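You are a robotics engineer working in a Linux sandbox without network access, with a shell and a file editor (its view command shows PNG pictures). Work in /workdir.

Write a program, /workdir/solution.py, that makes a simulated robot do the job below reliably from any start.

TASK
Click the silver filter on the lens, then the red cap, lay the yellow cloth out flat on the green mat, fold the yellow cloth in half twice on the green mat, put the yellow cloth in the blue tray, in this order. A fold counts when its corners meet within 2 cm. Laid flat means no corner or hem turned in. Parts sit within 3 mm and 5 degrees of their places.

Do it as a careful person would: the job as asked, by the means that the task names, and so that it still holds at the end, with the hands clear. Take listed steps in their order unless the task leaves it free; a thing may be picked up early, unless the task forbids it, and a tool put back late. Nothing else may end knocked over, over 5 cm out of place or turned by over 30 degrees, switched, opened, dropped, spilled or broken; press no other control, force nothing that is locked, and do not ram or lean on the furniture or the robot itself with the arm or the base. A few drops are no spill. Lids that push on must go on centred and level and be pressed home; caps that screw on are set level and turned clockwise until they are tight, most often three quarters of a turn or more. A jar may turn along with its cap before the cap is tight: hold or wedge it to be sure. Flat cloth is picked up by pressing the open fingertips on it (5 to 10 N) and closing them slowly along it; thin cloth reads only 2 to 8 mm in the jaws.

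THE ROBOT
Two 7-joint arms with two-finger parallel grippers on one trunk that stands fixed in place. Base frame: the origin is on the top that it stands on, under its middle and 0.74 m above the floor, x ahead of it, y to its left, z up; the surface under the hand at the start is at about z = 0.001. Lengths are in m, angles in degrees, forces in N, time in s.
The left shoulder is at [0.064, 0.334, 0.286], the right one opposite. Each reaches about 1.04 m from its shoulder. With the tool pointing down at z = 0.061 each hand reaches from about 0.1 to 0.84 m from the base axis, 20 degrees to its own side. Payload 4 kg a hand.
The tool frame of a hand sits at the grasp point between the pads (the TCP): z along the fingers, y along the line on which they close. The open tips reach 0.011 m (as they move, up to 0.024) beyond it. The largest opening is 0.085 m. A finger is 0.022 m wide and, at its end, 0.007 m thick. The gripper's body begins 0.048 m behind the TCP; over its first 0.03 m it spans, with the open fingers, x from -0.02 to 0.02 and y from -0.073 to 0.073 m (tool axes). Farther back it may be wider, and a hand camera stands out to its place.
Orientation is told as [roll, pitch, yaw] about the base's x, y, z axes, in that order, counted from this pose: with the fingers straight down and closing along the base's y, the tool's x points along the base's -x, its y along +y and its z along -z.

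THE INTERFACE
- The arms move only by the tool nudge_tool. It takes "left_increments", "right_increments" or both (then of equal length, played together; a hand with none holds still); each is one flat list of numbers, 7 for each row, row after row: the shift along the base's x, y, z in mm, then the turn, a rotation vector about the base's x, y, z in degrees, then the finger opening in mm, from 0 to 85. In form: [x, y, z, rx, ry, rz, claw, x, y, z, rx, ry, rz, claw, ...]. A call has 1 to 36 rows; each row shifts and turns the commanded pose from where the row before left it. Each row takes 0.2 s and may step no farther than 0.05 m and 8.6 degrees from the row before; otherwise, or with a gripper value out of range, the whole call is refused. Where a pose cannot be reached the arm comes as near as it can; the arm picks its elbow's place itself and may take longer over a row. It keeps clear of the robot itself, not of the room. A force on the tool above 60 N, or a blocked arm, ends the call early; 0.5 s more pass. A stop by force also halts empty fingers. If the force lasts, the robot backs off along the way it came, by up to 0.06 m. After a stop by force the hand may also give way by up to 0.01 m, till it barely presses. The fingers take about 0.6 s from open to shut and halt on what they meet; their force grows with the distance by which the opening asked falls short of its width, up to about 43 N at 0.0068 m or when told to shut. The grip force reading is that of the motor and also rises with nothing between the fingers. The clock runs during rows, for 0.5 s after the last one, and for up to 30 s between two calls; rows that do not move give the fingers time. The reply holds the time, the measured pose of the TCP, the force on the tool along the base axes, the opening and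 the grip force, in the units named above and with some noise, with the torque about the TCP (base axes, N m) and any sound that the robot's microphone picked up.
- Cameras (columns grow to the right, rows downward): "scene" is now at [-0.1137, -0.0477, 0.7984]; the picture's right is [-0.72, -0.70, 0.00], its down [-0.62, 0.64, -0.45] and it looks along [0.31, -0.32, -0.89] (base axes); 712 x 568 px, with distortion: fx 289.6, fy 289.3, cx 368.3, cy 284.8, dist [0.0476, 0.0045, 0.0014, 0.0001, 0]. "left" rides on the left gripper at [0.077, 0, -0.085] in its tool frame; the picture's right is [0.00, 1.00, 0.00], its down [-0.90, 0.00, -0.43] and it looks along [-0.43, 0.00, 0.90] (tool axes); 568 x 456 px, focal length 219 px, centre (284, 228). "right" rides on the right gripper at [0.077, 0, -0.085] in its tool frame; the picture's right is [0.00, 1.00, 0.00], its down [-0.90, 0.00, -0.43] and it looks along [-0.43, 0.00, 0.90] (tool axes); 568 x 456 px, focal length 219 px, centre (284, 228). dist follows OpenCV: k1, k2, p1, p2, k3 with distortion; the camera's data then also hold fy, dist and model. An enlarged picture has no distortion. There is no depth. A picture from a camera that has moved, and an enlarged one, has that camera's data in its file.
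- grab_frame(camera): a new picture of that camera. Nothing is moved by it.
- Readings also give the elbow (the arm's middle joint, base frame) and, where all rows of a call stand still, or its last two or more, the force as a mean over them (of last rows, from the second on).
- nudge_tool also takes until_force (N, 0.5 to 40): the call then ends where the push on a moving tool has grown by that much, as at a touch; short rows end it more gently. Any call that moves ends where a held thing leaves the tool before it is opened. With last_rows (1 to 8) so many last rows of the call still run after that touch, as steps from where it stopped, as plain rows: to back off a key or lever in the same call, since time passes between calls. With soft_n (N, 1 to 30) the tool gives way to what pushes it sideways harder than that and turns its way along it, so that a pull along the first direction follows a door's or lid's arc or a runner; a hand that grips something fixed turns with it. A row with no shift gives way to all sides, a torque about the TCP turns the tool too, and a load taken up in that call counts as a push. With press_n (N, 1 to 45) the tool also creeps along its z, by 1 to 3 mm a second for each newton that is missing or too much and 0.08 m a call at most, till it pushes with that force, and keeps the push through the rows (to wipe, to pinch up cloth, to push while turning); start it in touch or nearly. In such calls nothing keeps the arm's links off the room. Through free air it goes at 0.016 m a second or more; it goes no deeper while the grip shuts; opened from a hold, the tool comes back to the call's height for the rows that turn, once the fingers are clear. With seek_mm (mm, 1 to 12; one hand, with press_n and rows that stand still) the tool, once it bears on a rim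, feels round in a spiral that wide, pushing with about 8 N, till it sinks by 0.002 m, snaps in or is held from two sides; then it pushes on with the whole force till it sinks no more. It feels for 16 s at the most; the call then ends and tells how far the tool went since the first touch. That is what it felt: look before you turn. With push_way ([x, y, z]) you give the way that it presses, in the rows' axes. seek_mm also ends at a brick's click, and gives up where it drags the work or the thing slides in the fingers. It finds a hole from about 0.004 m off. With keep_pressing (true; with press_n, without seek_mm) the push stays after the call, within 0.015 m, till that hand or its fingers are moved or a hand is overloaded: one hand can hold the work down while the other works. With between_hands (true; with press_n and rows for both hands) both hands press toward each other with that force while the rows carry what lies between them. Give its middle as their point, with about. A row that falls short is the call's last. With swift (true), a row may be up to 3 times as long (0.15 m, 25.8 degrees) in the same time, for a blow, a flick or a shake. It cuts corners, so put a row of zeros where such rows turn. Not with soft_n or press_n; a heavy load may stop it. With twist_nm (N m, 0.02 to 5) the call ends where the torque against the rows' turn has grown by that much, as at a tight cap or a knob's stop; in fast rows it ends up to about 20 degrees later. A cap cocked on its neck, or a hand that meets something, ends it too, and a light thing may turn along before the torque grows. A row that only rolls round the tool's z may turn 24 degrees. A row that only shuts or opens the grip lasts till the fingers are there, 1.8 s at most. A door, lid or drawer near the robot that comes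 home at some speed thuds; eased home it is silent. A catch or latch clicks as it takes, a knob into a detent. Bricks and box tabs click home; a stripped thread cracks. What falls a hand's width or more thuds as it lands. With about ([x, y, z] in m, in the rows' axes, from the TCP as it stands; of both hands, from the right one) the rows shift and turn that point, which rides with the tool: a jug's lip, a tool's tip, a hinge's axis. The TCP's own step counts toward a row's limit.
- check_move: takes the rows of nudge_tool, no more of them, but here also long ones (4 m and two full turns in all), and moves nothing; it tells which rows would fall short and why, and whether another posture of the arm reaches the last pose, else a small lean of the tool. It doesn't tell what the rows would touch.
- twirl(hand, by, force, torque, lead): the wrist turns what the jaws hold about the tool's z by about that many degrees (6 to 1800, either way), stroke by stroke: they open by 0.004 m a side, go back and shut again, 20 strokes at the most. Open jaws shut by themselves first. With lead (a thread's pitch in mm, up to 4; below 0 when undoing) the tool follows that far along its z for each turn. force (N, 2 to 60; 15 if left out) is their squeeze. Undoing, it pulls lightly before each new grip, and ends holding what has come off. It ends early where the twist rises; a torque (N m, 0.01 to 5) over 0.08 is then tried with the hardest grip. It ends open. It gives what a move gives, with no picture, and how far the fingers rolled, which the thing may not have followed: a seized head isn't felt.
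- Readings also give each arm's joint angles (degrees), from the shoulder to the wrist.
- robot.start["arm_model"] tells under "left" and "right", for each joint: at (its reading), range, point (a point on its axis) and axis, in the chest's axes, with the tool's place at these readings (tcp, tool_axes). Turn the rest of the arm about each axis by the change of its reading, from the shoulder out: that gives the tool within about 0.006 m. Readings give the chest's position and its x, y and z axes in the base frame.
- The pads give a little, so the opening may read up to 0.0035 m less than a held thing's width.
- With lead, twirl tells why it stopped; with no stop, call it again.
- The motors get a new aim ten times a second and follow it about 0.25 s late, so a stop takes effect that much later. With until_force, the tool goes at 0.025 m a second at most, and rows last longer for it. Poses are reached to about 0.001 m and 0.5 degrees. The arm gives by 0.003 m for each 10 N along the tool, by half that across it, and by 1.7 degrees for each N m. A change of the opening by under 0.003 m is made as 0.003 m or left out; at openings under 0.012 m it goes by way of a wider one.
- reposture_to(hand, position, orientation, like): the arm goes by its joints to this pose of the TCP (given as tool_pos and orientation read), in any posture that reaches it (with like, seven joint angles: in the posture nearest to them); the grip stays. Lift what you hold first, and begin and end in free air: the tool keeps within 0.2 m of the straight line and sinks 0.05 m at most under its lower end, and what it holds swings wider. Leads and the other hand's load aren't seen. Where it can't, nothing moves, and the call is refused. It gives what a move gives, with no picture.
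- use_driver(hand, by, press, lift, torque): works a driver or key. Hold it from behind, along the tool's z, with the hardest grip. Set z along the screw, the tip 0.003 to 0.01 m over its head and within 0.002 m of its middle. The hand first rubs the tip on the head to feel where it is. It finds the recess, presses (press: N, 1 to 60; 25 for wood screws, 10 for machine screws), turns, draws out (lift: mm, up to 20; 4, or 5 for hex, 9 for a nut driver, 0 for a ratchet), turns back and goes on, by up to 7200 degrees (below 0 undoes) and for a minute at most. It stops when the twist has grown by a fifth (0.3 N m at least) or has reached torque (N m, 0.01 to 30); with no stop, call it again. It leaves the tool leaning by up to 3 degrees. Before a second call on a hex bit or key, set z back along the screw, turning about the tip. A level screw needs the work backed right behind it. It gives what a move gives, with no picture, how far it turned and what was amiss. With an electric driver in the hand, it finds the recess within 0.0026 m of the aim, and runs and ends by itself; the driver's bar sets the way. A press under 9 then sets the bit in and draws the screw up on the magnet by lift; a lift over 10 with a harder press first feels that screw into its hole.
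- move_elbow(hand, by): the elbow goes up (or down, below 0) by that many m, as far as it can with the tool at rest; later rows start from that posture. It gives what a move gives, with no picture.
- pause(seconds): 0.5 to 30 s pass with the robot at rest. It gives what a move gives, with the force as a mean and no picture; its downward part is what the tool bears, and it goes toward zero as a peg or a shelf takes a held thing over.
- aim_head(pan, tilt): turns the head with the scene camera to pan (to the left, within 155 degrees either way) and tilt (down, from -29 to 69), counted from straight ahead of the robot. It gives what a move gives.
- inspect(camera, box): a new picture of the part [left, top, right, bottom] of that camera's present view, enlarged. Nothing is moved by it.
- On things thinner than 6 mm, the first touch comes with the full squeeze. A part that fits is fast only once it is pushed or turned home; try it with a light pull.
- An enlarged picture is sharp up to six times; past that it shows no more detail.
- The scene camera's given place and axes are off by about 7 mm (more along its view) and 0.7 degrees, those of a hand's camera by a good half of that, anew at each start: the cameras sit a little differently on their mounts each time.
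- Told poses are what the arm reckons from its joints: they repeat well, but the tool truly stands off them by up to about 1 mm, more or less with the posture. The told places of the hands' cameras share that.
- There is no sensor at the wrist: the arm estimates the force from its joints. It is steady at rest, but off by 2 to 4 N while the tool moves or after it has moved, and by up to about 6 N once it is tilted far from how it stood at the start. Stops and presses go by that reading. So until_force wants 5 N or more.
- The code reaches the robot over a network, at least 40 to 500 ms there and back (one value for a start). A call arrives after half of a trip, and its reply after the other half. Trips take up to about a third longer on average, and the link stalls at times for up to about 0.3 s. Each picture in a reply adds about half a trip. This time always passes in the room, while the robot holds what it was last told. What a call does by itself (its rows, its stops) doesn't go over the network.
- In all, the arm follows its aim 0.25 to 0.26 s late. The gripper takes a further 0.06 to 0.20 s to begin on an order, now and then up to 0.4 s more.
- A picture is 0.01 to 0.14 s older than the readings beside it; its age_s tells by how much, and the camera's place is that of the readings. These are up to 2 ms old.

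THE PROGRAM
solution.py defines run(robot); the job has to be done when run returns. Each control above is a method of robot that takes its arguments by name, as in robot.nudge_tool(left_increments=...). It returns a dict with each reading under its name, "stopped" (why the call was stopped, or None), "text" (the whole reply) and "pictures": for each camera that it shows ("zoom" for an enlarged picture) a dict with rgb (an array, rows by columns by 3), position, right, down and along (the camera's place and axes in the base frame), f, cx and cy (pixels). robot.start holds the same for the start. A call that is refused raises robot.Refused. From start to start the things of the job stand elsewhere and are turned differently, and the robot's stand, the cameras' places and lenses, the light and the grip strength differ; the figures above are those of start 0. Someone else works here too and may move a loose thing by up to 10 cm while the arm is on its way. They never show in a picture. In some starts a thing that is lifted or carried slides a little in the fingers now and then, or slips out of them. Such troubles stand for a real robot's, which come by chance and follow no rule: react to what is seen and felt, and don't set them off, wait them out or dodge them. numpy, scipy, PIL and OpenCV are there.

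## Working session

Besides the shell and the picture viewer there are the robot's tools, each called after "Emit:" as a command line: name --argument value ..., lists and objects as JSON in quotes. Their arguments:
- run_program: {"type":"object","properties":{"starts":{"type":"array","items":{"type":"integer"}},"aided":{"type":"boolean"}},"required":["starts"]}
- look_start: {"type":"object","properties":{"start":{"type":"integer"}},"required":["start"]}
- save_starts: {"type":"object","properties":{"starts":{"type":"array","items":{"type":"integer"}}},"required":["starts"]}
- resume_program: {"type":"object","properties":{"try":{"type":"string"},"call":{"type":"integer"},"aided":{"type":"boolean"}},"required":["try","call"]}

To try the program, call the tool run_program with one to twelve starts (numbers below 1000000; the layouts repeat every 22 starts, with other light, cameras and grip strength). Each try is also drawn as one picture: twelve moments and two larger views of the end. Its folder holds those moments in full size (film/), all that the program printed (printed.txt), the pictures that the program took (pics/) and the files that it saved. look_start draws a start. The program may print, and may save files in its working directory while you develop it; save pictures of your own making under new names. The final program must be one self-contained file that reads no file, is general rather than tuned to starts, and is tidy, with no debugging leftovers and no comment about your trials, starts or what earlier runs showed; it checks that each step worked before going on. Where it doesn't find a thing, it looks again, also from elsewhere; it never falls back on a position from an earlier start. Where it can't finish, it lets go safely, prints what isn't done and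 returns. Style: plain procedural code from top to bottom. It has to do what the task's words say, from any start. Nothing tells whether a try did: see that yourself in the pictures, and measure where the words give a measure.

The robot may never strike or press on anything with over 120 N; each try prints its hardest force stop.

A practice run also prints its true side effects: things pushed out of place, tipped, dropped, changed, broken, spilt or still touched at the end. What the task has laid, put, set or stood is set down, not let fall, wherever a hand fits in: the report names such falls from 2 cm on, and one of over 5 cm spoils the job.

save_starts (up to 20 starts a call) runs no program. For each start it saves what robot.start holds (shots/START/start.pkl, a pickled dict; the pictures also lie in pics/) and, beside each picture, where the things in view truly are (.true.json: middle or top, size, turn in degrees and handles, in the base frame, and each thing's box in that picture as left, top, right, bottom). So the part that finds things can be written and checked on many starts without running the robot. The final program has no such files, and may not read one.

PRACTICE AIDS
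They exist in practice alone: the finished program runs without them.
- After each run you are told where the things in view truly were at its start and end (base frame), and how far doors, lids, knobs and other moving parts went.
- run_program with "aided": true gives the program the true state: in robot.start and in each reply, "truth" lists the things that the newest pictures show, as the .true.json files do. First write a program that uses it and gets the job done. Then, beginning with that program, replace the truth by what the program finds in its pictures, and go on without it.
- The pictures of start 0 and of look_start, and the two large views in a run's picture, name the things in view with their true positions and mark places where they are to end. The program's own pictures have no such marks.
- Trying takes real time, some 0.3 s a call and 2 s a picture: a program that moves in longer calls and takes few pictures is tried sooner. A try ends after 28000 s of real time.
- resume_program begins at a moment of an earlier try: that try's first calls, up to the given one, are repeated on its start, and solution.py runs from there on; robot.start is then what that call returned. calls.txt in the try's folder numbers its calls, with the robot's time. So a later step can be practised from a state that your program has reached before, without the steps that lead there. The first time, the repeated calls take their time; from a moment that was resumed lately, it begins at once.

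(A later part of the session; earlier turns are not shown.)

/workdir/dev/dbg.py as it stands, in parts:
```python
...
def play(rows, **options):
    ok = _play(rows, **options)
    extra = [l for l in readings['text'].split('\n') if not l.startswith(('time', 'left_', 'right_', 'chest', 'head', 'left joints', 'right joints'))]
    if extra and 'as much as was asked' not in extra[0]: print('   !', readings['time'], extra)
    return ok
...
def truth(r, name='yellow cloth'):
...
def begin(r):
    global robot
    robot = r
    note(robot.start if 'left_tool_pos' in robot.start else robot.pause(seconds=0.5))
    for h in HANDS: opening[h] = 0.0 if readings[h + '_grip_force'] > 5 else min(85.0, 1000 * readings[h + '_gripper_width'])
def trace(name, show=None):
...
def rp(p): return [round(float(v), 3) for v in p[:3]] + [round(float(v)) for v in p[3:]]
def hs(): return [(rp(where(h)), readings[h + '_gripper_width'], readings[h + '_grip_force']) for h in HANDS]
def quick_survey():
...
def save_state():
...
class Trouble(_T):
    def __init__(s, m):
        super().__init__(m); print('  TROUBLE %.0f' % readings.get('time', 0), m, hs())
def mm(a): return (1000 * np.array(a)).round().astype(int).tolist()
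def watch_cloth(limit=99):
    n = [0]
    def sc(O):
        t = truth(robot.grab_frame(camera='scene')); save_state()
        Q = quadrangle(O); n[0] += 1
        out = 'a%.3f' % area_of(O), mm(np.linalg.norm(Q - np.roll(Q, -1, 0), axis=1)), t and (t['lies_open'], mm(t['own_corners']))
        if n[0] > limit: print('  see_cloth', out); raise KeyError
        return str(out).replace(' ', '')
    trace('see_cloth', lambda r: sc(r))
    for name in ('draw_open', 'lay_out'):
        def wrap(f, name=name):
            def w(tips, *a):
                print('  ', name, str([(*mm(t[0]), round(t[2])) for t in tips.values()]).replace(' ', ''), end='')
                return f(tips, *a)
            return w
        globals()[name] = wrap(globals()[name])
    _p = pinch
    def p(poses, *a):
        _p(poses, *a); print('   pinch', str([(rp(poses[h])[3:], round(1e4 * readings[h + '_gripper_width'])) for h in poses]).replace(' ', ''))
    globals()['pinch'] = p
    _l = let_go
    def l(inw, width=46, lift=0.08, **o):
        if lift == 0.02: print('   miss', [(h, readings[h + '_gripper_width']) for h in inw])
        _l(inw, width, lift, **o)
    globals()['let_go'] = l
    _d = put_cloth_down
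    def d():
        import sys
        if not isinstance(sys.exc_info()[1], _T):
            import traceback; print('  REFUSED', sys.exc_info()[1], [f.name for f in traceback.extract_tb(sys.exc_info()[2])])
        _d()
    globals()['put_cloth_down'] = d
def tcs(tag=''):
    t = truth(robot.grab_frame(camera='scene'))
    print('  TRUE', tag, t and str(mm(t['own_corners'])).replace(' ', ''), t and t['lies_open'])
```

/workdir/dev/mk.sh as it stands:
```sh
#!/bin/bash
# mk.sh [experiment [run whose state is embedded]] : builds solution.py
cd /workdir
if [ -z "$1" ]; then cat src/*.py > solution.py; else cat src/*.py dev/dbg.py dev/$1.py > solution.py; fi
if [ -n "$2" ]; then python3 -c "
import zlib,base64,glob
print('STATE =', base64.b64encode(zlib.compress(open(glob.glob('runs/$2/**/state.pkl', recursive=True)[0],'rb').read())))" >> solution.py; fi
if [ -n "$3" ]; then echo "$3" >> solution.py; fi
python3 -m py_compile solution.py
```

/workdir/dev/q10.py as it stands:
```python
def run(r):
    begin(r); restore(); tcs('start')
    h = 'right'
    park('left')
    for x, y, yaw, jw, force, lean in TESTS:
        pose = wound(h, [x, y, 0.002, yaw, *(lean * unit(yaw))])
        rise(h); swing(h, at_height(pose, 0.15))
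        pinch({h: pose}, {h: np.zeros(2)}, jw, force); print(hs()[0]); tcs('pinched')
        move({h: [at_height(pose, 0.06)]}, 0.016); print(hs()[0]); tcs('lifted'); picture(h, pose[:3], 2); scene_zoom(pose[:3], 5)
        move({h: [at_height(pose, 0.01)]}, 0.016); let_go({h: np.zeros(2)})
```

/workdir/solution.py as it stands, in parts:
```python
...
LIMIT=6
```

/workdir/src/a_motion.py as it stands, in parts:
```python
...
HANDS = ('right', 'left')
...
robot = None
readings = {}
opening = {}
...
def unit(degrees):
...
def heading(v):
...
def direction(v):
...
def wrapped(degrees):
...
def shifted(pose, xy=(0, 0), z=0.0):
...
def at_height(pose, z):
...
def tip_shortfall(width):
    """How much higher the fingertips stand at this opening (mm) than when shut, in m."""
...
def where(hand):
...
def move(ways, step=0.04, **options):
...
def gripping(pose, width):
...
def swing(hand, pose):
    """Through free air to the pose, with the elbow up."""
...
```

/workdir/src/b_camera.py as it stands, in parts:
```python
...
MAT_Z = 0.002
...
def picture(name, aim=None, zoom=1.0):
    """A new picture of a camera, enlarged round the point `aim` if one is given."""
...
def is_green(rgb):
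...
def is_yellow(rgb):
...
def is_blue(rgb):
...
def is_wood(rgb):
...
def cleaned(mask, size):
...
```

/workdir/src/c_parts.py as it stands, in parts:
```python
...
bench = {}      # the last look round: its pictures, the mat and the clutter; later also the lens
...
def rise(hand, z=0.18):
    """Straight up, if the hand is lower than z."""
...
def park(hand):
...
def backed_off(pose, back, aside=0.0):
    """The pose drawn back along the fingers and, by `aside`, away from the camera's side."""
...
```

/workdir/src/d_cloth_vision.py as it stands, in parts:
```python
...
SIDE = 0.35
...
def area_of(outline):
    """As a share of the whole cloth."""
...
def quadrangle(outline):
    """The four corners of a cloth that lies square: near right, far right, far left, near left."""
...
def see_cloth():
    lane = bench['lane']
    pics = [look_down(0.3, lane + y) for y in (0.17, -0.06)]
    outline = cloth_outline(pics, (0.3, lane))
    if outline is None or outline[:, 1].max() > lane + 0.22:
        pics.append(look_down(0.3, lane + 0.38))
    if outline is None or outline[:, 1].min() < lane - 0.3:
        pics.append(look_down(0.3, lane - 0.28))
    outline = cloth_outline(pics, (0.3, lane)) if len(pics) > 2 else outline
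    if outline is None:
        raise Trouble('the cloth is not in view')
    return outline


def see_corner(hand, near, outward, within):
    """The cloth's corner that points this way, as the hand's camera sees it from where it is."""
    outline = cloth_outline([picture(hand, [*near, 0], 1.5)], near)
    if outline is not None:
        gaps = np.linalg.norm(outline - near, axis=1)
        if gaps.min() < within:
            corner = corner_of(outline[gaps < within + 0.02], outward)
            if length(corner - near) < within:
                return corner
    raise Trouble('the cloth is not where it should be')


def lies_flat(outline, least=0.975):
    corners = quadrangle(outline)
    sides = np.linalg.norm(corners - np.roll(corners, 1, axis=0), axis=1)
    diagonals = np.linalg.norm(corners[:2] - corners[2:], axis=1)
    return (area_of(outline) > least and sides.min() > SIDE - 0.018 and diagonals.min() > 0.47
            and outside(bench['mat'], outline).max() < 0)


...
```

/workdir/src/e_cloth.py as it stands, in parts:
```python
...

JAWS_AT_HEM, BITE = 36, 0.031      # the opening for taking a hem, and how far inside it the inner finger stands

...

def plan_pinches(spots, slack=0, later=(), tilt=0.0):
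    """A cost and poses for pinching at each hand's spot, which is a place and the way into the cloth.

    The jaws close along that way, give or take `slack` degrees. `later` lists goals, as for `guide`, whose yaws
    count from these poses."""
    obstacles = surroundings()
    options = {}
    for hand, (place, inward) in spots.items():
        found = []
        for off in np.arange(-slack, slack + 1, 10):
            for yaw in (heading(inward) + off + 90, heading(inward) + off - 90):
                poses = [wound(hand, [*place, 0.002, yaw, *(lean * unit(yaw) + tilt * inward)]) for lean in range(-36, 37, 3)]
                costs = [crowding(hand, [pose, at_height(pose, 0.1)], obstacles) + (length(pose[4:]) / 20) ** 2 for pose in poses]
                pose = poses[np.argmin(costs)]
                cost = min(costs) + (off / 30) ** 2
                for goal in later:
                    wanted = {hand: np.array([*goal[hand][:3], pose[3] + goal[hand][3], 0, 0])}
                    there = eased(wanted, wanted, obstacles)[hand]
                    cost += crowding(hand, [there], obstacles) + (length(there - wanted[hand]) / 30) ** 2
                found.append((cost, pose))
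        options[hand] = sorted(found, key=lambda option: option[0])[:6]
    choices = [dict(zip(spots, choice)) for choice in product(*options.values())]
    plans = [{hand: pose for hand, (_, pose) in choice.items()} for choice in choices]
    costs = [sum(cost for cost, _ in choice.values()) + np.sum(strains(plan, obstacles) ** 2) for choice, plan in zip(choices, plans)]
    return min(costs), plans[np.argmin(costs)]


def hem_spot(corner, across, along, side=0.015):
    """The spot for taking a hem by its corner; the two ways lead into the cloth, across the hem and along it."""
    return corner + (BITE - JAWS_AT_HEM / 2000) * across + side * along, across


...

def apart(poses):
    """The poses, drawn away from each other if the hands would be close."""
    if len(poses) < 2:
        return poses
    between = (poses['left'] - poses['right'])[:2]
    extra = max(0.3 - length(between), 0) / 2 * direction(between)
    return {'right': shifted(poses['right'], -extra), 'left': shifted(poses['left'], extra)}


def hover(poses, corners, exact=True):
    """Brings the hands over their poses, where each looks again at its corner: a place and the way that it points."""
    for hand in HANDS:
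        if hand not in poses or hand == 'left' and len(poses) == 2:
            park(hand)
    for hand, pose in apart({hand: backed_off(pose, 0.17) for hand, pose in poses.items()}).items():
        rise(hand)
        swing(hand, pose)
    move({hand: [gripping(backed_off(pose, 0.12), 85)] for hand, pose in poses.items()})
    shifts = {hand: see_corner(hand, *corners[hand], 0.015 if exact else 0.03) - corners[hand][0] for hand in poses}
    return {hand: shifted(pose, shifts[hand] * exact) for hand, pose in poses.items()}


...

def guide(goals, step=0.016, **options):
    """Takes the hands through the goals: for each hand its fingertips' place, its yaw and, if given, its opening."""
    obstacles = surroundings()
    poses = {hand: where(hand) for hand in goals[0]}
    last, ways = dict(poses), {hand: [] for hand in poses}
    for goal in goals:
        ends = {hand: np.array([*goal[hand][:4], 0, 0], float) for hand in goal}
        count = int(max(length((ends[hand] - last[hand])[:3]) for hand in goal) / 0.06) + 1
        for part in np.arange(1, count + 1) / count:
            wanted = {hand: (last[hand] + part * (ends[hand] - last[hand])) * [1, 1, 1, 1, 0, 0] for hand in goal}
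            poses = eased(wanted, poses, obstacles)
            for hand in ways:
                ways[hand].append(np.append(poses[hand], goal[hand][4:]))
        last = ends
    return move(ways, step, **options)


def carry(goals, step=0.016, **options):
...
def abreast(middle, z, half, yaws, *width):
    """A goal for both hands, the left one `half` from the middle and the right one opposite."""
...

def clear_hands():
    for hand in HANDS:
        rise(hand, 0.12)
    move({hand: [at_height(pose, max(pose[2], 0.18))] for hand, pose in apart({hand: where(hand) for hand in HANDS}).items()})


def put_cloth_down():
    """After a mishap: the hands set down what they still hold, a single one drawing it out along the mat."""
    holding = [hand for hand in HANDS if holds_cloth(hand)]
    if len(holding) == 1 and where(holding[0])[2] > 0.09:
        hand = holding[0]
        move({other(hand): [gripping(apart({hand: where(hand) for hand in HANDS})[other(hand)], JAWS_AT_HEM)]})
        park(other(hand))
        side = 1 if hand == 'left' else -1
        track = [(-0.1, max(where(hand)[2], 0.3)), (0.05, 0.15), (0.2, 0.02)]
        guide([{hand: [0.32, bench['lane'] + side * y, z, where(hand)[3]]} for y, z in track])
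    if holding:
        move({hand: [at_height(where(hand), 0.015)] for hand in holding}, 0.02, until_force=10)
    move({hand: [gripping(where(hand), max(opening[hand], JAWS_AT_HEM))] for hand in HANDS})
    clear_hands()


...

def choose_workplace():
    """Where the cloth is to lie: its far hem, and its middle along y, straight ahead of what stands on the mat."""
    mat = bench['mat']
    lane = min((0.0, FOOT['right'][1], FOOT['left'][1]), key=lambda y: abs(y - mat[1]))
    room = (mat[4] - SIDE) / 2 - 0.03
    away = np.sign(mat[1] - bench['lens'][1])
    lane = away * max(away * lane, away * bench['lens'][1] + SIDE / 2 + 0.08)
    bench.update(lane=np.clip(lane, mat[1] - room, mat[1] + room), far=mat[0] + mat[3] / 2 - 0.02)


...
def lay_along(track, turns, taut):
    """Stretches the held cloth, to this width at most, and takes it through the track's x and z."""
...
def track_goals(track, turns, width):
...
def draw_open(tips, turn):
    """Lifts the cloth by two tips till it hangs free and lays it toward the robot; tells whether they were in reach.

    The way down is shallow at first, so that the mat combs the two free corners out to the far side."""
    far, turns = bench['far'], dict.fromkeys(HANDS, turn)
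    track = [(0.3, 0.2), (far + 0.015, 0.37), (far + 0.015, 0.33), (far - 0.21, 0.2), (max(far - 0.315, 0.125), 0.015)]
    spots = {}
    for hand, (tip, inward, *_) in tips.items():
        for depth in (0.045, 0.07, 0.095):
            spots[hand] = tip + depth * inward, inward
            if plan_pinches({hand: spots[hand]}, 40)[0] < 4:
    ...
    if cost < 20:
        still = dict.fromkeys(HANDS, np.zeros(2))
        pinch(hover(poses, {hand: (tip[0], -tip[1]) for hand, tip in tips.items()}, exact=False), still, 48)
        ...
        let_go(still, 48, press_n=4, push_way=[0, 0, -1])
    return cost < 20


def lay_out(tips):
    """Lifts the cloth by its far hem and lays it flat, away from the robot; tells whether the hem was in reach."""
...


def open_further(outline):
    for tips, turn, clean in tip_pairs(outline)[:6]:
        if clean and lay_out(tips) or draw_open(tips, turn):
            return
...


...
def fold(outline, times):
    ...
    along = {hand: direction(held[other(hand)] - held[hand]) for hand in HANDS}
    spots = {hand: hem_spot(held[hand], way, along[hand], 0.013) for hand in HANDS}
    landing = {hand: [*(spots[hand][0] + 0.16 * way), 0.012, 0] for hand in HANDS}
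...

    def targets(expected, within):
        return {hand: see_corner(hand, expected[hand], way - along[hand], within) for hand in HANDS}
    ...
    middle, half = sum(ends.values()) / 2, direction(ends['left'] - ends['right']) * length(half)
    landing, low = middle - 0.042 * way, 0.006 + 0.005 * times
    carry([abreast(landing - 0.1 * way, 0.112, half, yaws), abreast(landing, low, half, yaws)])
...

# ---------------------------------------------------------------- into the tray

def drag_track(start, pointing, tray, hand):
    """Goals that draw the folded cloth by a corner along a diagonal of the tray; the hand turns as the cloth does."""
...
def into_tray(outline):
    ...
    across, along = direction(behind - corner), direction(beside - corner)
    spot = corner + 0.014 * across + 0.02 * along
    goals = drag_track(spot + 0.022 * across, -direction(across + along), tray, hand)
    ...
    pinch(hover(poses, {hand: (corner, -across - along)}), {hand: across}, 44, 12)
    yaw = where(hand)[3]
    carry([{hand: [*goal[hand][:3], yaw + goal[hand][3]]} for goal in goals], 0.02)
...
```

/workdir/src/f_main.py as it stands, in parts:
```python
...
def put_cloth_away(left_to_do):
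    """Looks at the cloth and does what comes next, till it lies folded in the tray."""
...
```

View /workdir/my/m.png

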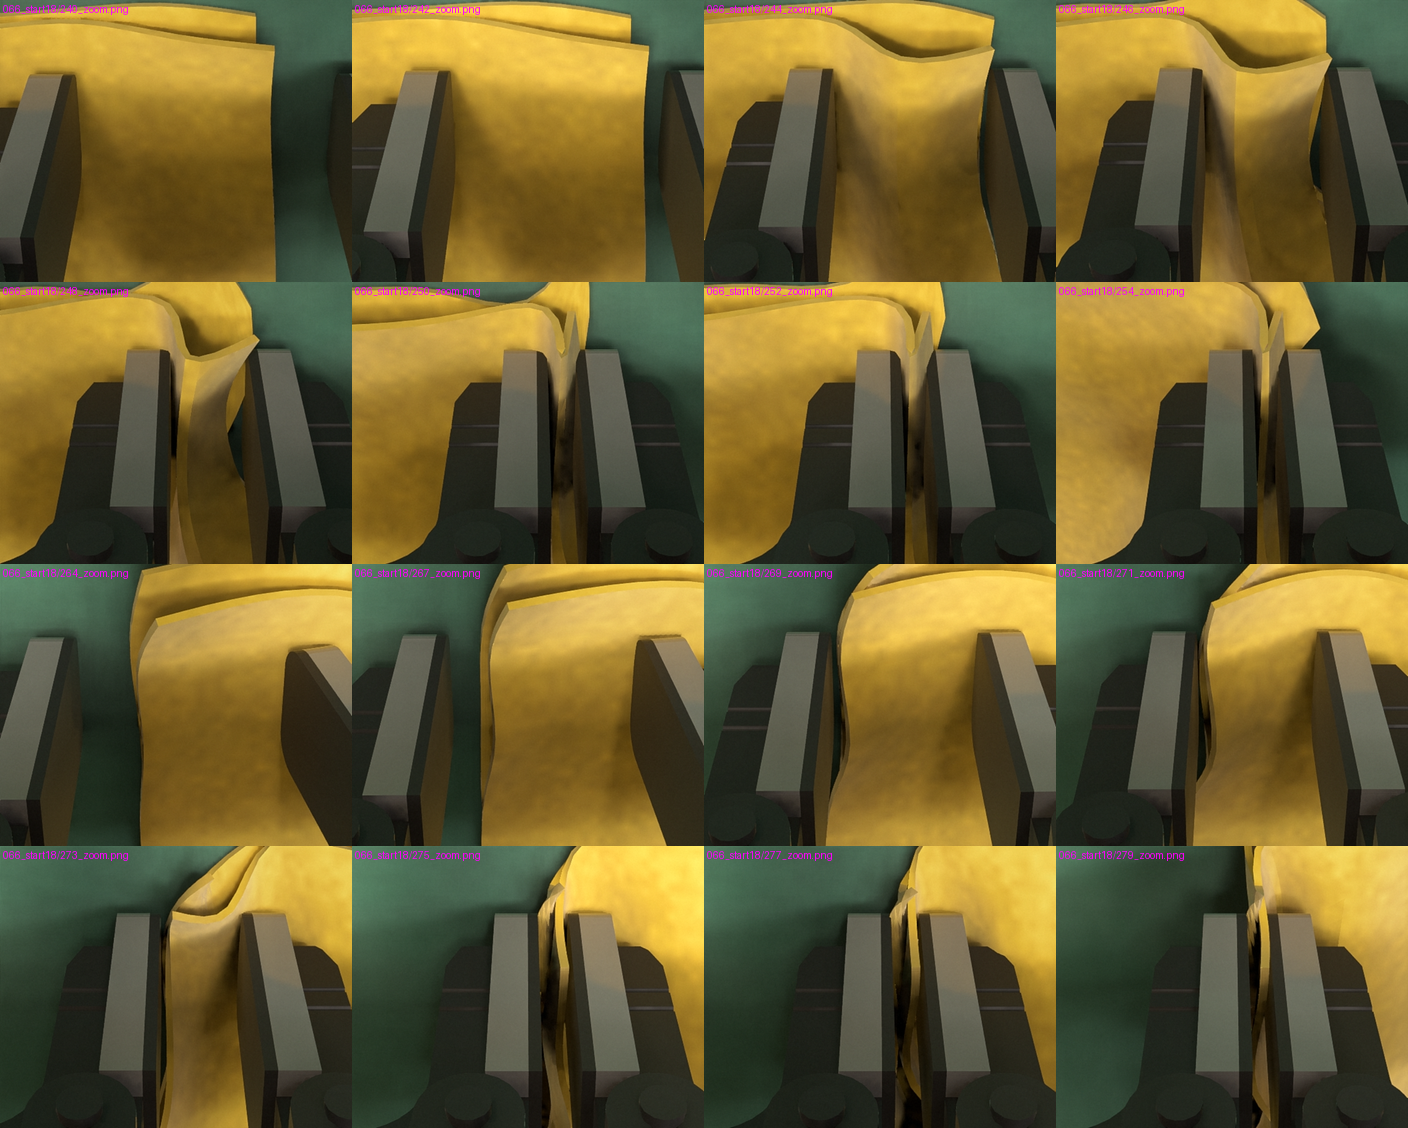

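```bash
cd /workdir && wc -l dev/e1[7-9].py dev/e2[0-2].py; for f in e19 e20 e21 e22; do echo "== $f"; grep -v '^\s*$' dev/$f.py | cut -c1-170 | head -32; done
```

```text
  51 dev/e17.py
  15 dev/e18.py
  26 dev/e19.py
  24 dev/e20.py
  24 dev/e21.py
  24 dev/e22.py
 164 total
== e19
def run(robot):
    init(robot)
    C = corners()
    K = C.mean(0)
    go('left', [0.4, -0.1, 0.2]); go('left', [0.4, 0.2, 0.3])
    a = 45; u = unit(a); op = 50; d = 0.042
    P = K + (d - op / 2000) * u
    move({'right': [W('right', [0.33, -0.45, 0.14], 250), W('right', [*P, 0.12], a + 90)]})
    grab2({'right': (P, a + 90, a)}, op=op)
    snap('right', [*K, 0], 2)
    t = tip_of('right')
    print('bite', t, K)
    move({'right': [W('right', [*(t[:2] + 0.03 * u), 0.11]), W('right', [*(t[:2] + 0.12 * u), 0.22]), W('right', [*(t[:2] + 0.15 * u), 0.29])]}, 0.02)
    snap('scene', [0.38, -0.3, 0.15], 2.5)
    T = np.array([0.14, -0.83]); a2 = 42; u = unit(a2)
    E = T - (0.125 - d) * u
    move({'right': [W('right', [0.36, -0.55, 0.29], a2 + 90), W('right', [*(E + 0.2 * u), 0.28], a2 + 90)]}, 0.025)
    snap('scene', [0.2, -0.75, 0.1], 3)
    move({'right': [W('right', [*(E + 0.17 * u), 0.22]), W('right', [*(E + 0.10 * u), 0.17]), W('right', [*(E + 0.04 * u), 0.09]), W('right', [*E, 0.014])]}, 0.016)
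    snap('right', [*T, 0], 1.5)
    say('right')
    release2({'right': a2}, op=50)
    snap('right', [*E, 0], 2)
    go('right', [0.14, -0.78, 0.3], 90, [0, -20], grip=85)
    snap('right', [*T, 0], 1.6)
    gaps([(1, 0), (2, 3), (3, 0), (2, 1)])
== e20
def run(robot):
    init(robot)
    C = corners()
    K = C.mean(0)
    go('left', [0.4, -0.1, 0.2]); go('left', [0.4, 0.2, 0.3])
    op = OP
    P = K + OFF
    move({'right': [W('right', [0.33, -0.45, 0.14], 250), W('right', [*P, 0.12], YAW)]})
    grab2({'right': (P, YAW, None)}, op=op, press=10)
    snap('right', [*P, 0], 1.5); snap('scene', [*P, 0], 4)
    t = tip_of('right')
    move({'right': [W('right', [*t[:2], 0.13])]}, 0.02)
    snap('scene', [*P, 0.08], 4)
    T = np.array([0.14, -0.83]); E = T + OFF - 0.088
    move({'right': [W('right', [0.33, -0.55, 0.13]), W('right', [*E, 0.13], YAW - 3)]}, 0.03)
    snap('right', [*T, 0], 1.5)
    move({'right': [W('right', [*E, 0.014])]}, 0.012)
    snap('right', [*T, 0], 1.5)
    say('right')
    release2({'right': None}, op=op)
    go('right', [0.14, -0.78, 0.3], 90, [0, -20], grip=85)
    snap('right', [*T, 0], 2)
    gaps([(1, 0), (2, 3), (3, 0), (2, 1)])
OP = 85; YAW = 180; OFF = np.array([0.088, 0.088])
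== e21
def run(robot):
    init(robot)
    C = corners()
    K = C.mean(0)
    go('left', [0.4, -0.1, 0.2]); go('left', [0.4, 0.2, 0.3])
    op = OP
    P = K + OFF
    move({'right': [W('right', [0.33, -0.45, 0.14], 250), W('right', [*P, 0.12], YAW)]})
    grab2({'right': (P, YAW, 90)}, op=op, press=10)
    snap('scene', [*P, 0], 4)
    t = tip_of('right')
    move({'right': [W('right', [t[0], t[1] + 0.01, 0.07]), W('right', [t[0], t[1] + 0.01, 0.17])]}, 0.02)
    snap('scene', [*P, 0.08], 4)
    T = np.array([0.14, -0.83]); E = T + t[:2] - K - [0.088, 0.092]
    move({'right': [W('right', [0.33, -0.55, 0.17]), W('right', [*(E + [0, 0.12]), 0.17], YAW - 3)]}, 0.03)
    snap('right', [*T, 0], 1.5)
    move({'right': [W('right', [*(E + [0, 0.10]), 0.12]), W('right', [*(E + [0, 0.04]), 0.07]), W('right', [*E, 0.014])]}, 0.012)
    snap('right', [*T, 0], 1.5)
    say('right')
    release2({'right': 90}, op=op)
    go('right', [0.14, -0.78, 0.3], 90, [0, -20], grip=85)
    snap('right', [*T, 0], 2)
    gaps([(1, 0), (2, 3), (3, 0), (2, 1)])
OP = 60; YAW = 180; OFF = np.array([0.075, 0.048])
== e22
def run(robot):
    init(robot)
    C = corners()
    K = C.mean(0)
    go('left', [0.4, -0.1, 0.2]); go('left', [0.4, 0.2, 0.3])
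    op = 44
    P = K + [0.02, 0.036 - op / 2000]
    move({'right': [W('right', [0.33, -0.45, 0.14], 250), W('right', [*P, 0.12], YAW)]})
    grab3('right', P, YAW, 90, op=op, press=12, tilt=5, base=[0, 0])
    snap('scene', [*P, 0], 6); snap('right', [*P, 0], 2)
    t = tip_of('right')
    T = np.array([0.14, -0.83]); E = T + t[:2] - K - [0.088, 0.092]
    move({'right': [W('right', [t[0], t[1] - 0.03, 0.03]), W('right', [t[0] + 0.005, t[1] - 0.15, 0.045], YAW + 40), W('right', [*(E + [0.22, 0.25]), 0.055], YAW + 25)]},
    snap('scene', [0.3, -0.55, 0.0], 3)
    move({'right': [W('right', [*(E + [0.16, 0.17]), 0.055], YAW + 5), W('right', [*(E + [0.05, 0.05]), 0.05], YAW - 3)]}, 0.02)
    snap('right', [*T, 0], 1.3)
    move({'right': [W('right', [*E, 0.012])]}, 0.012)
    snap('right', [*T, 0], 1.3)
    say('right')
    release2({'right': 90}, op=op)
    go('right', [0.14, -0.78, 0.3], 90, [0, -20], grip=85)
    snap('right', [*T, 0], 2)
    gaps([(1, 0), (2, 3), (3, 0), (2, 1)])
YAW = 180
```

```bash
cd /workdir && cp -r src dev/src_v1 && python3 - <<'E'
import re
def sub(s, a, b):
    assert s.count(a) == 1, (s.count(a), a)
    return s.replace(a, b)
def between(s, a, b, new):
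    i = s.index(a); j = s.index(b, i) if b else len(s)
    return s[:i] + new + s[j:]

s = open('src/d_cloth_vision.py').read()
s = sub(s, """    lane = bench['lane']
    pics = [look_down""", """    lane = bench['lane']
    bench['scene'] = picture('scene')
    pics = [look_down""")
s = sub(s, """def see_corner(hand""", '''def anything_moved():
    """Whether the cloth or the tray has been moved since the last look at the cloth."""
    filled, bare = [], []
    for pic in (bench['scene'], picture('scene')):
        filled.append(is_yellow(pic['rgb']) | is_blue(pic['rgb']) & BLUE_TOO)
        bare.append(is_green(pic['rgb']) | is_wood(pic['rgb']) & ~filled[-1])
    return cleaned(filled[0] & bare[1] | bare[0] & filled[1], 3).sum() > 80


def see_corner(hand'''.replace(" & BLUE_TOO", ""))
s = sub(s, "sides.min() > SIDE - 0.018", "sides.min() > SIDE - 0.026")
open('src/d_cloth_vision.py', 'w').write(s)

s = open('src/e_cloth.py').read()
s = sub(s, "JAWS_AT_HEM, BITE = 36, 0.031      # the opening for taking a hem, and how far inside it the inner finger stands",
        "LAYER = 0.85      # the cloth's thickness under the fingertips, in mm\nNO_WAY = np.zeros(2)")
s = sub(s, "def plan_pinches(spots, slack=0, later=(), tilt=0.0):", "def plan_pinches(spots, slack=0, later=()):")
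s = sub(s, "*(lean * unit(yaw) + tilt * inward)])", "*(lean * unit(yaw))])")
s = between(s, "def hem_spot", "def apart", '''def bite(layers):
    """How far inside a hem the inner finger stands, in mm."""
    return 30 + 2 * layers


def hem_spot(outline, place, across, layers=1):
    """The spot for taking all layers of the hem at this place; `across` leads into the cloth."""
    offsets = outline - place
    under_fingers = (np.abs(offsets @ unit(heading(across) + 90)) < 0.012) & (np.abs(offsets @ across) < 0.04)
    return place + (min(offsets[under_fingers] @ across, default=0) + bite(layers) / 1000) * across, across


def jaw_way(pose, inward, width, layers=0):
    """Poses that shut the jaws step by step on the pose, the inner finger standing still on the cloth.

    The hand tilts so that the outer finger scrapes along the mat, under the lowest layer."""
    widths = [*np.linspace(width, 12, int(np.ceil((width - 12) / 7)) + 1), 0]
    tilts = np.degrees(np.arcsin(layers * LAYER / (np.maximum(widths, 12) + 7)))
    return [gripping(pose + [*(-inward * width / 2000), -tip_shortfall(width), 0, *(tilt * inward)], width)
            for width, tilt in zip(widths, tilts)]


def holds_cloth(hand, least=0.001):
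    return opening[hand] == 0 and least < readings[hand + '_gripper_width'] < 0.025


''')
s = between(s, "def hover", "def guide", '''def hover(poses):
    """Brings the hands over their poses, and makes sure that the cloth still lies as it did."""
    for hand in HANDS:
        if hand not in poses or hand == 'left' and len(poses) == 2:
            park(hand)
    for hand, pose in apart({hand: backed_off(pose, 0.17) for hand, pose in poses.items()}).items():
        rise(hand)
        swing(hand, pose)
    move({hand: [gripping(backed_off(pose, 0.07), 48)] for hand, pose in poses.items()})
    if anything_moved():
        raise Trouble('the cloth or the tray has been moved')


def pinch(poses, inwards, width, layers=1):
    """Presses the open fingertips on the cloth and closes them along it; a hand that misses tries again, harder."""
    hover(poses)
    hands = list(poses)
    for attempt in range(3):
        ways = {hand: jaw_way(shifted(poses[hand], z=0.002 + 0.001 * layers), inwards[hand], width, layers) for hand in hands}
        move({hand: [way[0] + [0, 0, z, 0, 0, 0, 0] for z in (0.03, 0.012, 0.006, 0)] for hand, way in ways.items()})
        move({hand: way[:1] * 3 + way + way[-1:] for hand, way in ways.items()},
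             press_n=8 + layers + 2 * attempt, push_way=[0, 0, -1])
        hands = [hand for hand in hands if not holds_cloth(hand, 0.0018)]
        if not hands:
            return
        let_go({hand: inwards[hand] for hand in hands}, width, 0.02, press_n=4, push_way=[0, 0, -1])
    raise Trouble('the fingers did not catch the cloth')


def let_go(inwards, width=46, lift=0.08, **options):
    ways = {hand: jaw_way(where(hand), inward, width)[::-1] for hand, inward in inwards.items()}
    move({hand: way[:1] * 3 + way + way[-1:] for hand, way in ways.items()}, **options)
    guide([{hand: shifted(where(hand), z=lift)[:4] for hand in inwards}], 0.04)


''')
s = between(s, "def clear_hands", "def put_cloth_down", '''def clear_hands():
    """Both hands rise, and the left one draws back toward its side."""
    poses = {hand: at_height(where(hand), max(where(hand)[2], 0.18)) for hand in HANDS}
    aside = {'right': poses['right'], 'left': shifted(poses['left'], (0, np.clip(0.1 - poses['left'][1], 0, 0.15)))}
    guide([{hand: pose[:4] for hand, pose in goal.items()} for goal in (poses, aside)], 0.04)


''')
s = s.replace("JAWS_AT_HEM)]})\n        park", "40)]})\n        park").replace("max(opening[hand], JAWS_AT_HEM)", "max(opening[hand], 40)")
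s = sub(s, "far=mat[0] + mat[3] / 2 - 0.02)", "far=np.clip(NEAREST + SIDE, edge - 0.02, edge - 0.005))")
s = sub(s, "    room = (mat[4]", "    edge = mat[0] + mat[3] / 2\n    room = (mat[4]")
s = sub(s, "def choose_workplace", "NEAREST = 0.074      # how near to the camera mast the cloth can hang\n\n\ndef choose_workplace")
s = between(s, "        still = dict.fromkeys", "    return cost < 20", '''        pinch(poses, dict.fromkeys(HANDS, NO_WAY), 48)
        lay_along(track, turns, 0.288)
        let_go(dict.fromkeys(HANDS, NO_WAY), 48, press_n=4, push_way=[0, 0, -1])
''')
s = between(s, "def lay_out", "def open_further", '''def lay_out(outline, tips):
    """Lifts the cloth by its far hem and lays it flat, away from the robot; tells whether the hem was in reach."""
    near, far = max(bench['far'] - SIDE, NEAREST), bench['far'] - 0.025
    track = [(0.3, 0.3), (near, 0.36), (near, 0.335), (far - 0.02, 0.04), (far, 0.012), (far, 0.005)]
    inset, spots = 0.028, {}
    for hand, bend in zip(HANDS, (45, -45)):
        tip, way = tips[hand][0], heading(tips[hand][1])
        spots[hand] = hem_spot(outline, tip + inset * unit(way - bend), unit(way + bend))
    turns = {hand: wrapped(180 - heading(inward)) for hand, (_, inward) in spots.items()}
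    cost, poses = plan_pinches(spots, 0, track_goals(track, turns, SIDE - 2 * inset))
    if cost < 20:
        pinch(poses, {hand: inward for hand, (_, inward) in spots.items()}, bite(1) + 8)
        lay_along(track, turns, SIDE - 2 * inset)
        let_go(dict.fromkeys(HANDS, unit(180)))
    return cost < 20


''')
s = sub(s, "lay_out(tips) or", "lay_out(outline, tips) or")
s = between(s, "    spots = {hand: hem_spot(held", "    def targets", '''    inset = 0.05 if times == 1 else 0.02
    spots = {hand: hem_spot(outline, held[hand] + inset * along[hand], way, times) for hand in HANDS}
    cost, poses = plan_pinches(spots, 0, [{hand: [*(spots[hand][0] + 0.15 * way), 0.012, 0] for hand in HANDS}])
    if cost > 40:
        raise Trouble("the cloth's corners are out of reach")
    pinch(poses, dict.fromkeys(HANDS, way), bite(times) + 8, times)

''')
s = between(s, "    landing, low = middle - 0.042", "# ---------------------------------------------------------------- into the tray", '''    landing, stack = middle - (bite(times) - 4) / 1000 * way, MAT_Z + 0.002 * times
    carry([abreast(landing - 0.1 * way, 0.112, half, yaws), abreast(landing, stack + 0.007, half, yaws)])

    def stroke(half, steps):
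        guide([abreast(landing + ahead / 1000 * way, stack + z / 1000, half, yaws, width) for ahead, z, width in steps], 0.009)

    # The rear finger sweeps the standing hem flat; corners that it has left out get a stroke of their own.
    stroke(half, [(4, 6, 12), (12, 6, 24), (36, 5, 24), (41, 2, 24), (41, 30, 24)])
    if times == 1:
        stroke(half + 0.036 * direction(half), [(-5, 30, 0), (-5, 6, 0), (19, 5, 0), (24, 2, 0), (24, 30, 0)])
    clear_hands()


''')
s = between(s, "    spot = corner + 0.014", "    yaw = where(hand)[3]", '''    spot = hem_spot(outline, corner + 0.02 * along, across, 4)
    goals = drag_track(spot[0], -direction(across + along), tray, hand)
    cost, poses = plan_pinches({hand: spot}, 0, goals[2::4] + goals[-1:])
    if cost > 40:
        raise Trouble('the cloth or the tray is out of reach')
    pinch(poses, {hand: across}, bite(4) + 8, 4)
''')
open('src/e_cloth.py', 'w').write(s)

s = open('dev/dbg.py').read()
s = between(s, "def watch_cloth", "def tcs", '''def watch_cloth(limit=99):
    n = [0]
    def sc(O):
        t = truth(robot.grab_frame(camera='scene')); save_state()
        Q = quadrangle(O); n[0] += 1
        out = 'a%.3f' % area_of(O), mm(np.linalg.norm(Q - np.roll(Q, -1, 0), axis=1)), t and (t['lies_open'], mm(t['own_corners']))
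        out = str(out).replace(' ', '').replace("'", '')
        if n[0] > limit: print('  see_cloth', out); raise KeyError
        return '#%d ' % CALLS[0] + out
    trace('see_cloth', lambda r: sc(r))
    _p = pinch
    def p(poses, *a):
        import sys
        print('   ', sys._getframe(1).f_code.co_name, str([(*mm(q[:2]), *rp(q)[3:]) for q in poses.values()]).replace(' ', ''), end=' ')
        _p(poses, *a); print([round(1e4 * readings[h + '_gripper_width']) for h in poses])
    globals()['pinch'] = p
    _l = let_go
    def l(inw, width=46, lift=0.08, **o):
        if lift == 0.02: print('miss', list(inw), end=' ')
        _l(inw, width, lift, **o)
    globals()['let_go'] = l
    _d = put_cloth_down
    def d():
        import sys
        if not isinstance(sys.exc_info()[1], _T):
            import traceback; print('  REFUSED', sys.exc_info()[1], [f.name for f in traceback.extract_tb(sys.exc_info()[2])])
        _d()
    globals()['put_cloth_down'] = d
CALLS = [0]
class Counting:
    def __init__(s, r): s.r = r; s.start = r.start; s.Refused = r.Refused
    def __getattr__(s, n):
        def f(**k):
            out = getattr(s.r, n)(**k); CALLS[0] += 1
            return out
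        return f
''')
s = sub(s, "    robot = r\n", "    robot = Counting(r)\n")
s = s.replace("super().__init__(m); print('  TROUBLE %.0f' % readings.get('time', 0), m, hs())", "super().__init__(m); print('  TROUBLE %.0f' % readings.get('time', 0), m, str(hs()).replace(' ', ''))")
s = s.replace("print('   !', readings['time'], extra)", "print('   !', readings['time'], str(extra)[:110])")
open('dev/dbg.py', 'w').write(s)
E
cat > dev/q3.py <<'E'
def run(r):
    begin(r); watch_cloth(LIMIT)
    quick_survey()
    try: put_cloth_away([]); print('DONE')
    except (KeyError, _T): print('NOT DONE')
    tcs('end')
E
dev/mk.sh q3 "" "LIMIT=7"; sed -n '/^def drag_track/,$p' src/e_cloth.py; python3 dev/lay.py 2>/dev/null | cut -c1-170 | head -24
```

```text
def drag_track(start, pointing, tray, hand):
    """Goals that draw the folded cloth by a corner along a diagonal of the tray; the hand turns as the cloth does."""
    toward = np.sign(tray[1] - start[1])
    sideways = -1 if tray[0] + 0.18 < bench['far'] else 1
    diagonal = unit(heading([sideways, toward]) + tray[2])
    end = tray[:2] + 0.108 * diagonal
    entry = end - (0.32 if sideways < 0 else 0.22) * diagonal
    corners = [start, (start + entry) / 2 * [0, 1] + [max(start[0], entry[0]), 0], entry, end]
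    goals, turn, tail = [], 0.0, start - 0.155 * pointing
    for place in np.vstack([np.linspace(a, b, int(length(b - a) / 0.04) + 2)[1:] for a, b in zip(corners, corners[1:])]):
        turn += wrapped(heading(place - tail) - heading(pointing))
        pointing = direction(place - tail)
        tail = place - 0.155 * pointing
        goals.append({hand: [*place, min(0.055, 0.02 + length(place - start) / 5, 0.012 + length(place - end) * 0.6), turn]})
    return goals


def lies_in_tray():
    tray, pic = see_tray()
    outline = cloth_outline([pic], tray[:2], 0.012)
    return outline is not None and outside(tray, outline).max() < 0


def into_tray(outline):
    """Takes the four corners together and draws the cloth over the rim, so that its layers stay on each other."""
    tray = see_tray()[0]
    hand = 'right' if tray[1] < bench['lane'] else 'left'
    corners = quadrangle(outline)
    corner, beside, behind = corners[[0, 1, 3]] if hand == 'right' else corners[[3, 2, 0]]
    across, along = direction(behind - corner), direction(beside - corner)
    spot = hem_spot(outline, corner + 0.02 * along, across, 4)
    goals = drag_track(spot[0], -direction(across + along), tray, hand)
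    cost, poses = plan_pinches({hand: spot}, 0, goals[2::4] + goals[-1:])
    if cost > 40:
        raise Trouble('the cloth or the tray is out of reach')
    pinch(poses, {hand: across}, bite(4) + 8, 4)
    yaw = where(hand)[3]
    carry([{hand: [*goal[hand][:3], yaw + goal[hand][3]]} for goal in goals], 0.02)
    let_go({hand: unit(heading(across) + where(hand)[3] - yaw)}, 44)
0  len(0.356,-0.072 t0) fil(0.258,-0.094 t0) cap(0.036,-0.140 t3) mat [0.228, -0.43] tray [0.14, -0.83] -93.0 c [[0.08, -0.45], [0.16, -0.63], [0.35, -0.38], [0.37, -0.28
1  len(0.279,-0.128 t0) fil(0.104,-0.129 t0) cap(0.191,-0.051 t0) mat [0.228, -0.43] tray [0.116, -0.829] -92.0 c [[0.04, -0.46], [0.14, -0.63], [0.29, -0.35], [0.31, -0.
2  len(0.224,-0.127 t0) fil(0.352,-0.070 t0) cap(0.133,-0.030 t0) mat [0.228, -0.43] tray [0.195, -0.834] -86.0 c [[0.06, -0.48], [0.18, -0.63], [0.3, -0.33], [0.3, -0.23
3  len(0.227,-0.059 t0) fil(0.128,-0.099 t0) cap(0.020,-0.126 t0) mat [0.228, -0.43] tray [0.145, -0.835] -87.0 c [[0.1, -0.55], [0.24, -0.68], [0.32, -0.38], [0.31, -0.2
4  len(0.031,-0.120 t0) fil(0.328,-0.086 t0) cap(0.101,-0.037 t0) mat [0.228, -0.43] tray [0.108, -0.834] -89.0 c [[0.16, -0.56], [0.33, -0.66], [0.34, -0.34], [0.3, -0.2
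5  len(0.299,-0.083 t0) fil(0.148,-0.071 t0) cap(0.052,-0.103 t0) mat [0.228, -0.43] tray [0.142, -0.843] -88.0 c [[0.14, -0.51], [0.32, -0.6], [0.3, -0.28], [0.26, -0.19
6  len(0.150,-0.025 t0) fil(0.165,-0.125 t0) cap(0.010,-0.111 t0) mat [0.228, -0.43] tray [0.104, -0.839] -91.0 c [[0.05, -0.47], [0.19, -0.61], [0.28, -0.31], [0.27, -0.
7  len(0.348,-0.041 t0) fil(0.174,-0.042 t0) cap(0.083,-0.083 t0) mat [0.228, -0.38] tray [0.158, -0.793] -89.0 c [[0.12, -0.52], [0.3, -0.6], [0.27, -0.29], [0.23, -0.19
8  len(0.320,-0.108 t0) fil(0.175,-0.077 t0) cap(0.033,-0.103 t0) mat [0.228, -0.43] tray [0.244, -0.833] -88.0 c [[0.09, -0.48], [0.2, -0.64], [0.34, -0.36], [0.35, -0.2
9  len(0.220,-0.100 t0) fil(0.315,-0.089 t0) cap(0.056,-0.096 t0) mat [0.228, -0.43] tray [0.137, -0.838] -89.0 c [[0.06, -0.55], [0.21, -0.68], [0.28, -0.37], [0.26, -0.
10  len(0.255,-0.070 t0) fil(0.011,-0.098 t3) cap(0.167,0.002 t0) mat [0.228, -0.38] tray [0.137, -0.777] -89.0 c [[0.1, -0.44], [0.24, -0.57], [0.32, -0.27], [0.31, -0.1
11  len(0.290,-0.135 t0) fil(0.143,-0.120 t0) cap(0.167,0.017 t0) mat [0.228, -0.43] tray [0.16, -0.837] -90.0 c [[0.06, -0.53], [0.21, -0.66], [0.28, -0.36], [0.27, -0.2
12  len(0.211,-0.022 t0) fil(0.109,0.015 t0) cap(0.030,-0.094 t3) mat [0.228, -0.38] tray [0.116, -0.776] -92.0 c [[0.1, -0.43], [0.24, -0.58], [0.33, -0.28], [0.33, -0.1
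13  len(0.218,-0.102 t0) fil(0.383,-0.082 t0) cap(0.118,-0.020 t0) mat [0.228, -0.43] tray [0.142, -0.832] -95.0 c [[0.11, -0.52], [0.27, -0.63], [0.31, -0.32], [0.28, -0
14  len(0.224,-0.127 t0) fil(0.390,-0.061 t0) cap(0.077,-0.094 t0) mat [0.228, -0.43] tray [0.168, -0.824] -90.0 c [[0.1, -0.51], [0.26, -0.64], [0.31, -0.33], [0.29, -0.
15  len(0.247,-0.045 t3) fil(0.051,0.086 t0) cap(0.146,0.046 t0) mat [0.228, -0.33] tray [0.156, -0.736] -89.0 c [[0.11, -0.4], [0.23, -0.57], [0.37, -0.29], [0.38, -0.18
16  len(0.327,-0.115 t0) fil(0.238,-0.057 t0) cap(0.063,-0.083 t0) mat [0.228, -0.43] tray [0.14, -0.829] -87.0 c [[0.06, -0.53], [0.2, -0.67], [0.29, -0.37], [0.28, -0.2
17  len(0.316,-0.112 t0) fil(0.220,-0.070 t0) cap(0.136,-0.069 t0) mat [0.228, -0.43] tray [0.256, -0.835] -85.0 c [[0.1, -0.44], [0.2, -0.62], [0.36, -0.35], [0.38, -0.2
18  len(0.270,0.001 t0) fil(0.131,0.046 t0) cap(0.123,-0.033 t0) mat [0.228, -0.33] tray [0.137, -0.74] -87.0 c [[0.16, -0.43], [0.35, -0.51], [0.32, -0.2], [0.27, -0.1]]
19  len(0.258,-0.101 t0) fil(0.188,-0.049 t0) cap(0.019,-0.102 t0) mat [0.228, -0.43] tray [0.148, -0.835] -90.0 c [[0.1, -0.49], [0.24, -0.63], [0.33, -0.33], [0.32, -0.
20  len(0.355,-0.100 t0) fil(0.073,-0.121 t0) cap(0.182,-0.106 t0) mat [0.228, -0.43] tray [0.13, -0.835] -88.0 c [[0.1, -0.48], [0.19, -0.66], [0.37, -0.4], [0.4, -0.3]]
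21  len(0.221,-0.414 t0) fil(0.351,-0.466 t0) cap(0.262,-0.517 t0) mat [0.172, -0.07] tray [0.306, 0.344] 88.0 c [[0.24, 0.06], [0.05, 0.13], [0.1, -0.18], [0.16, -0.27]]
```

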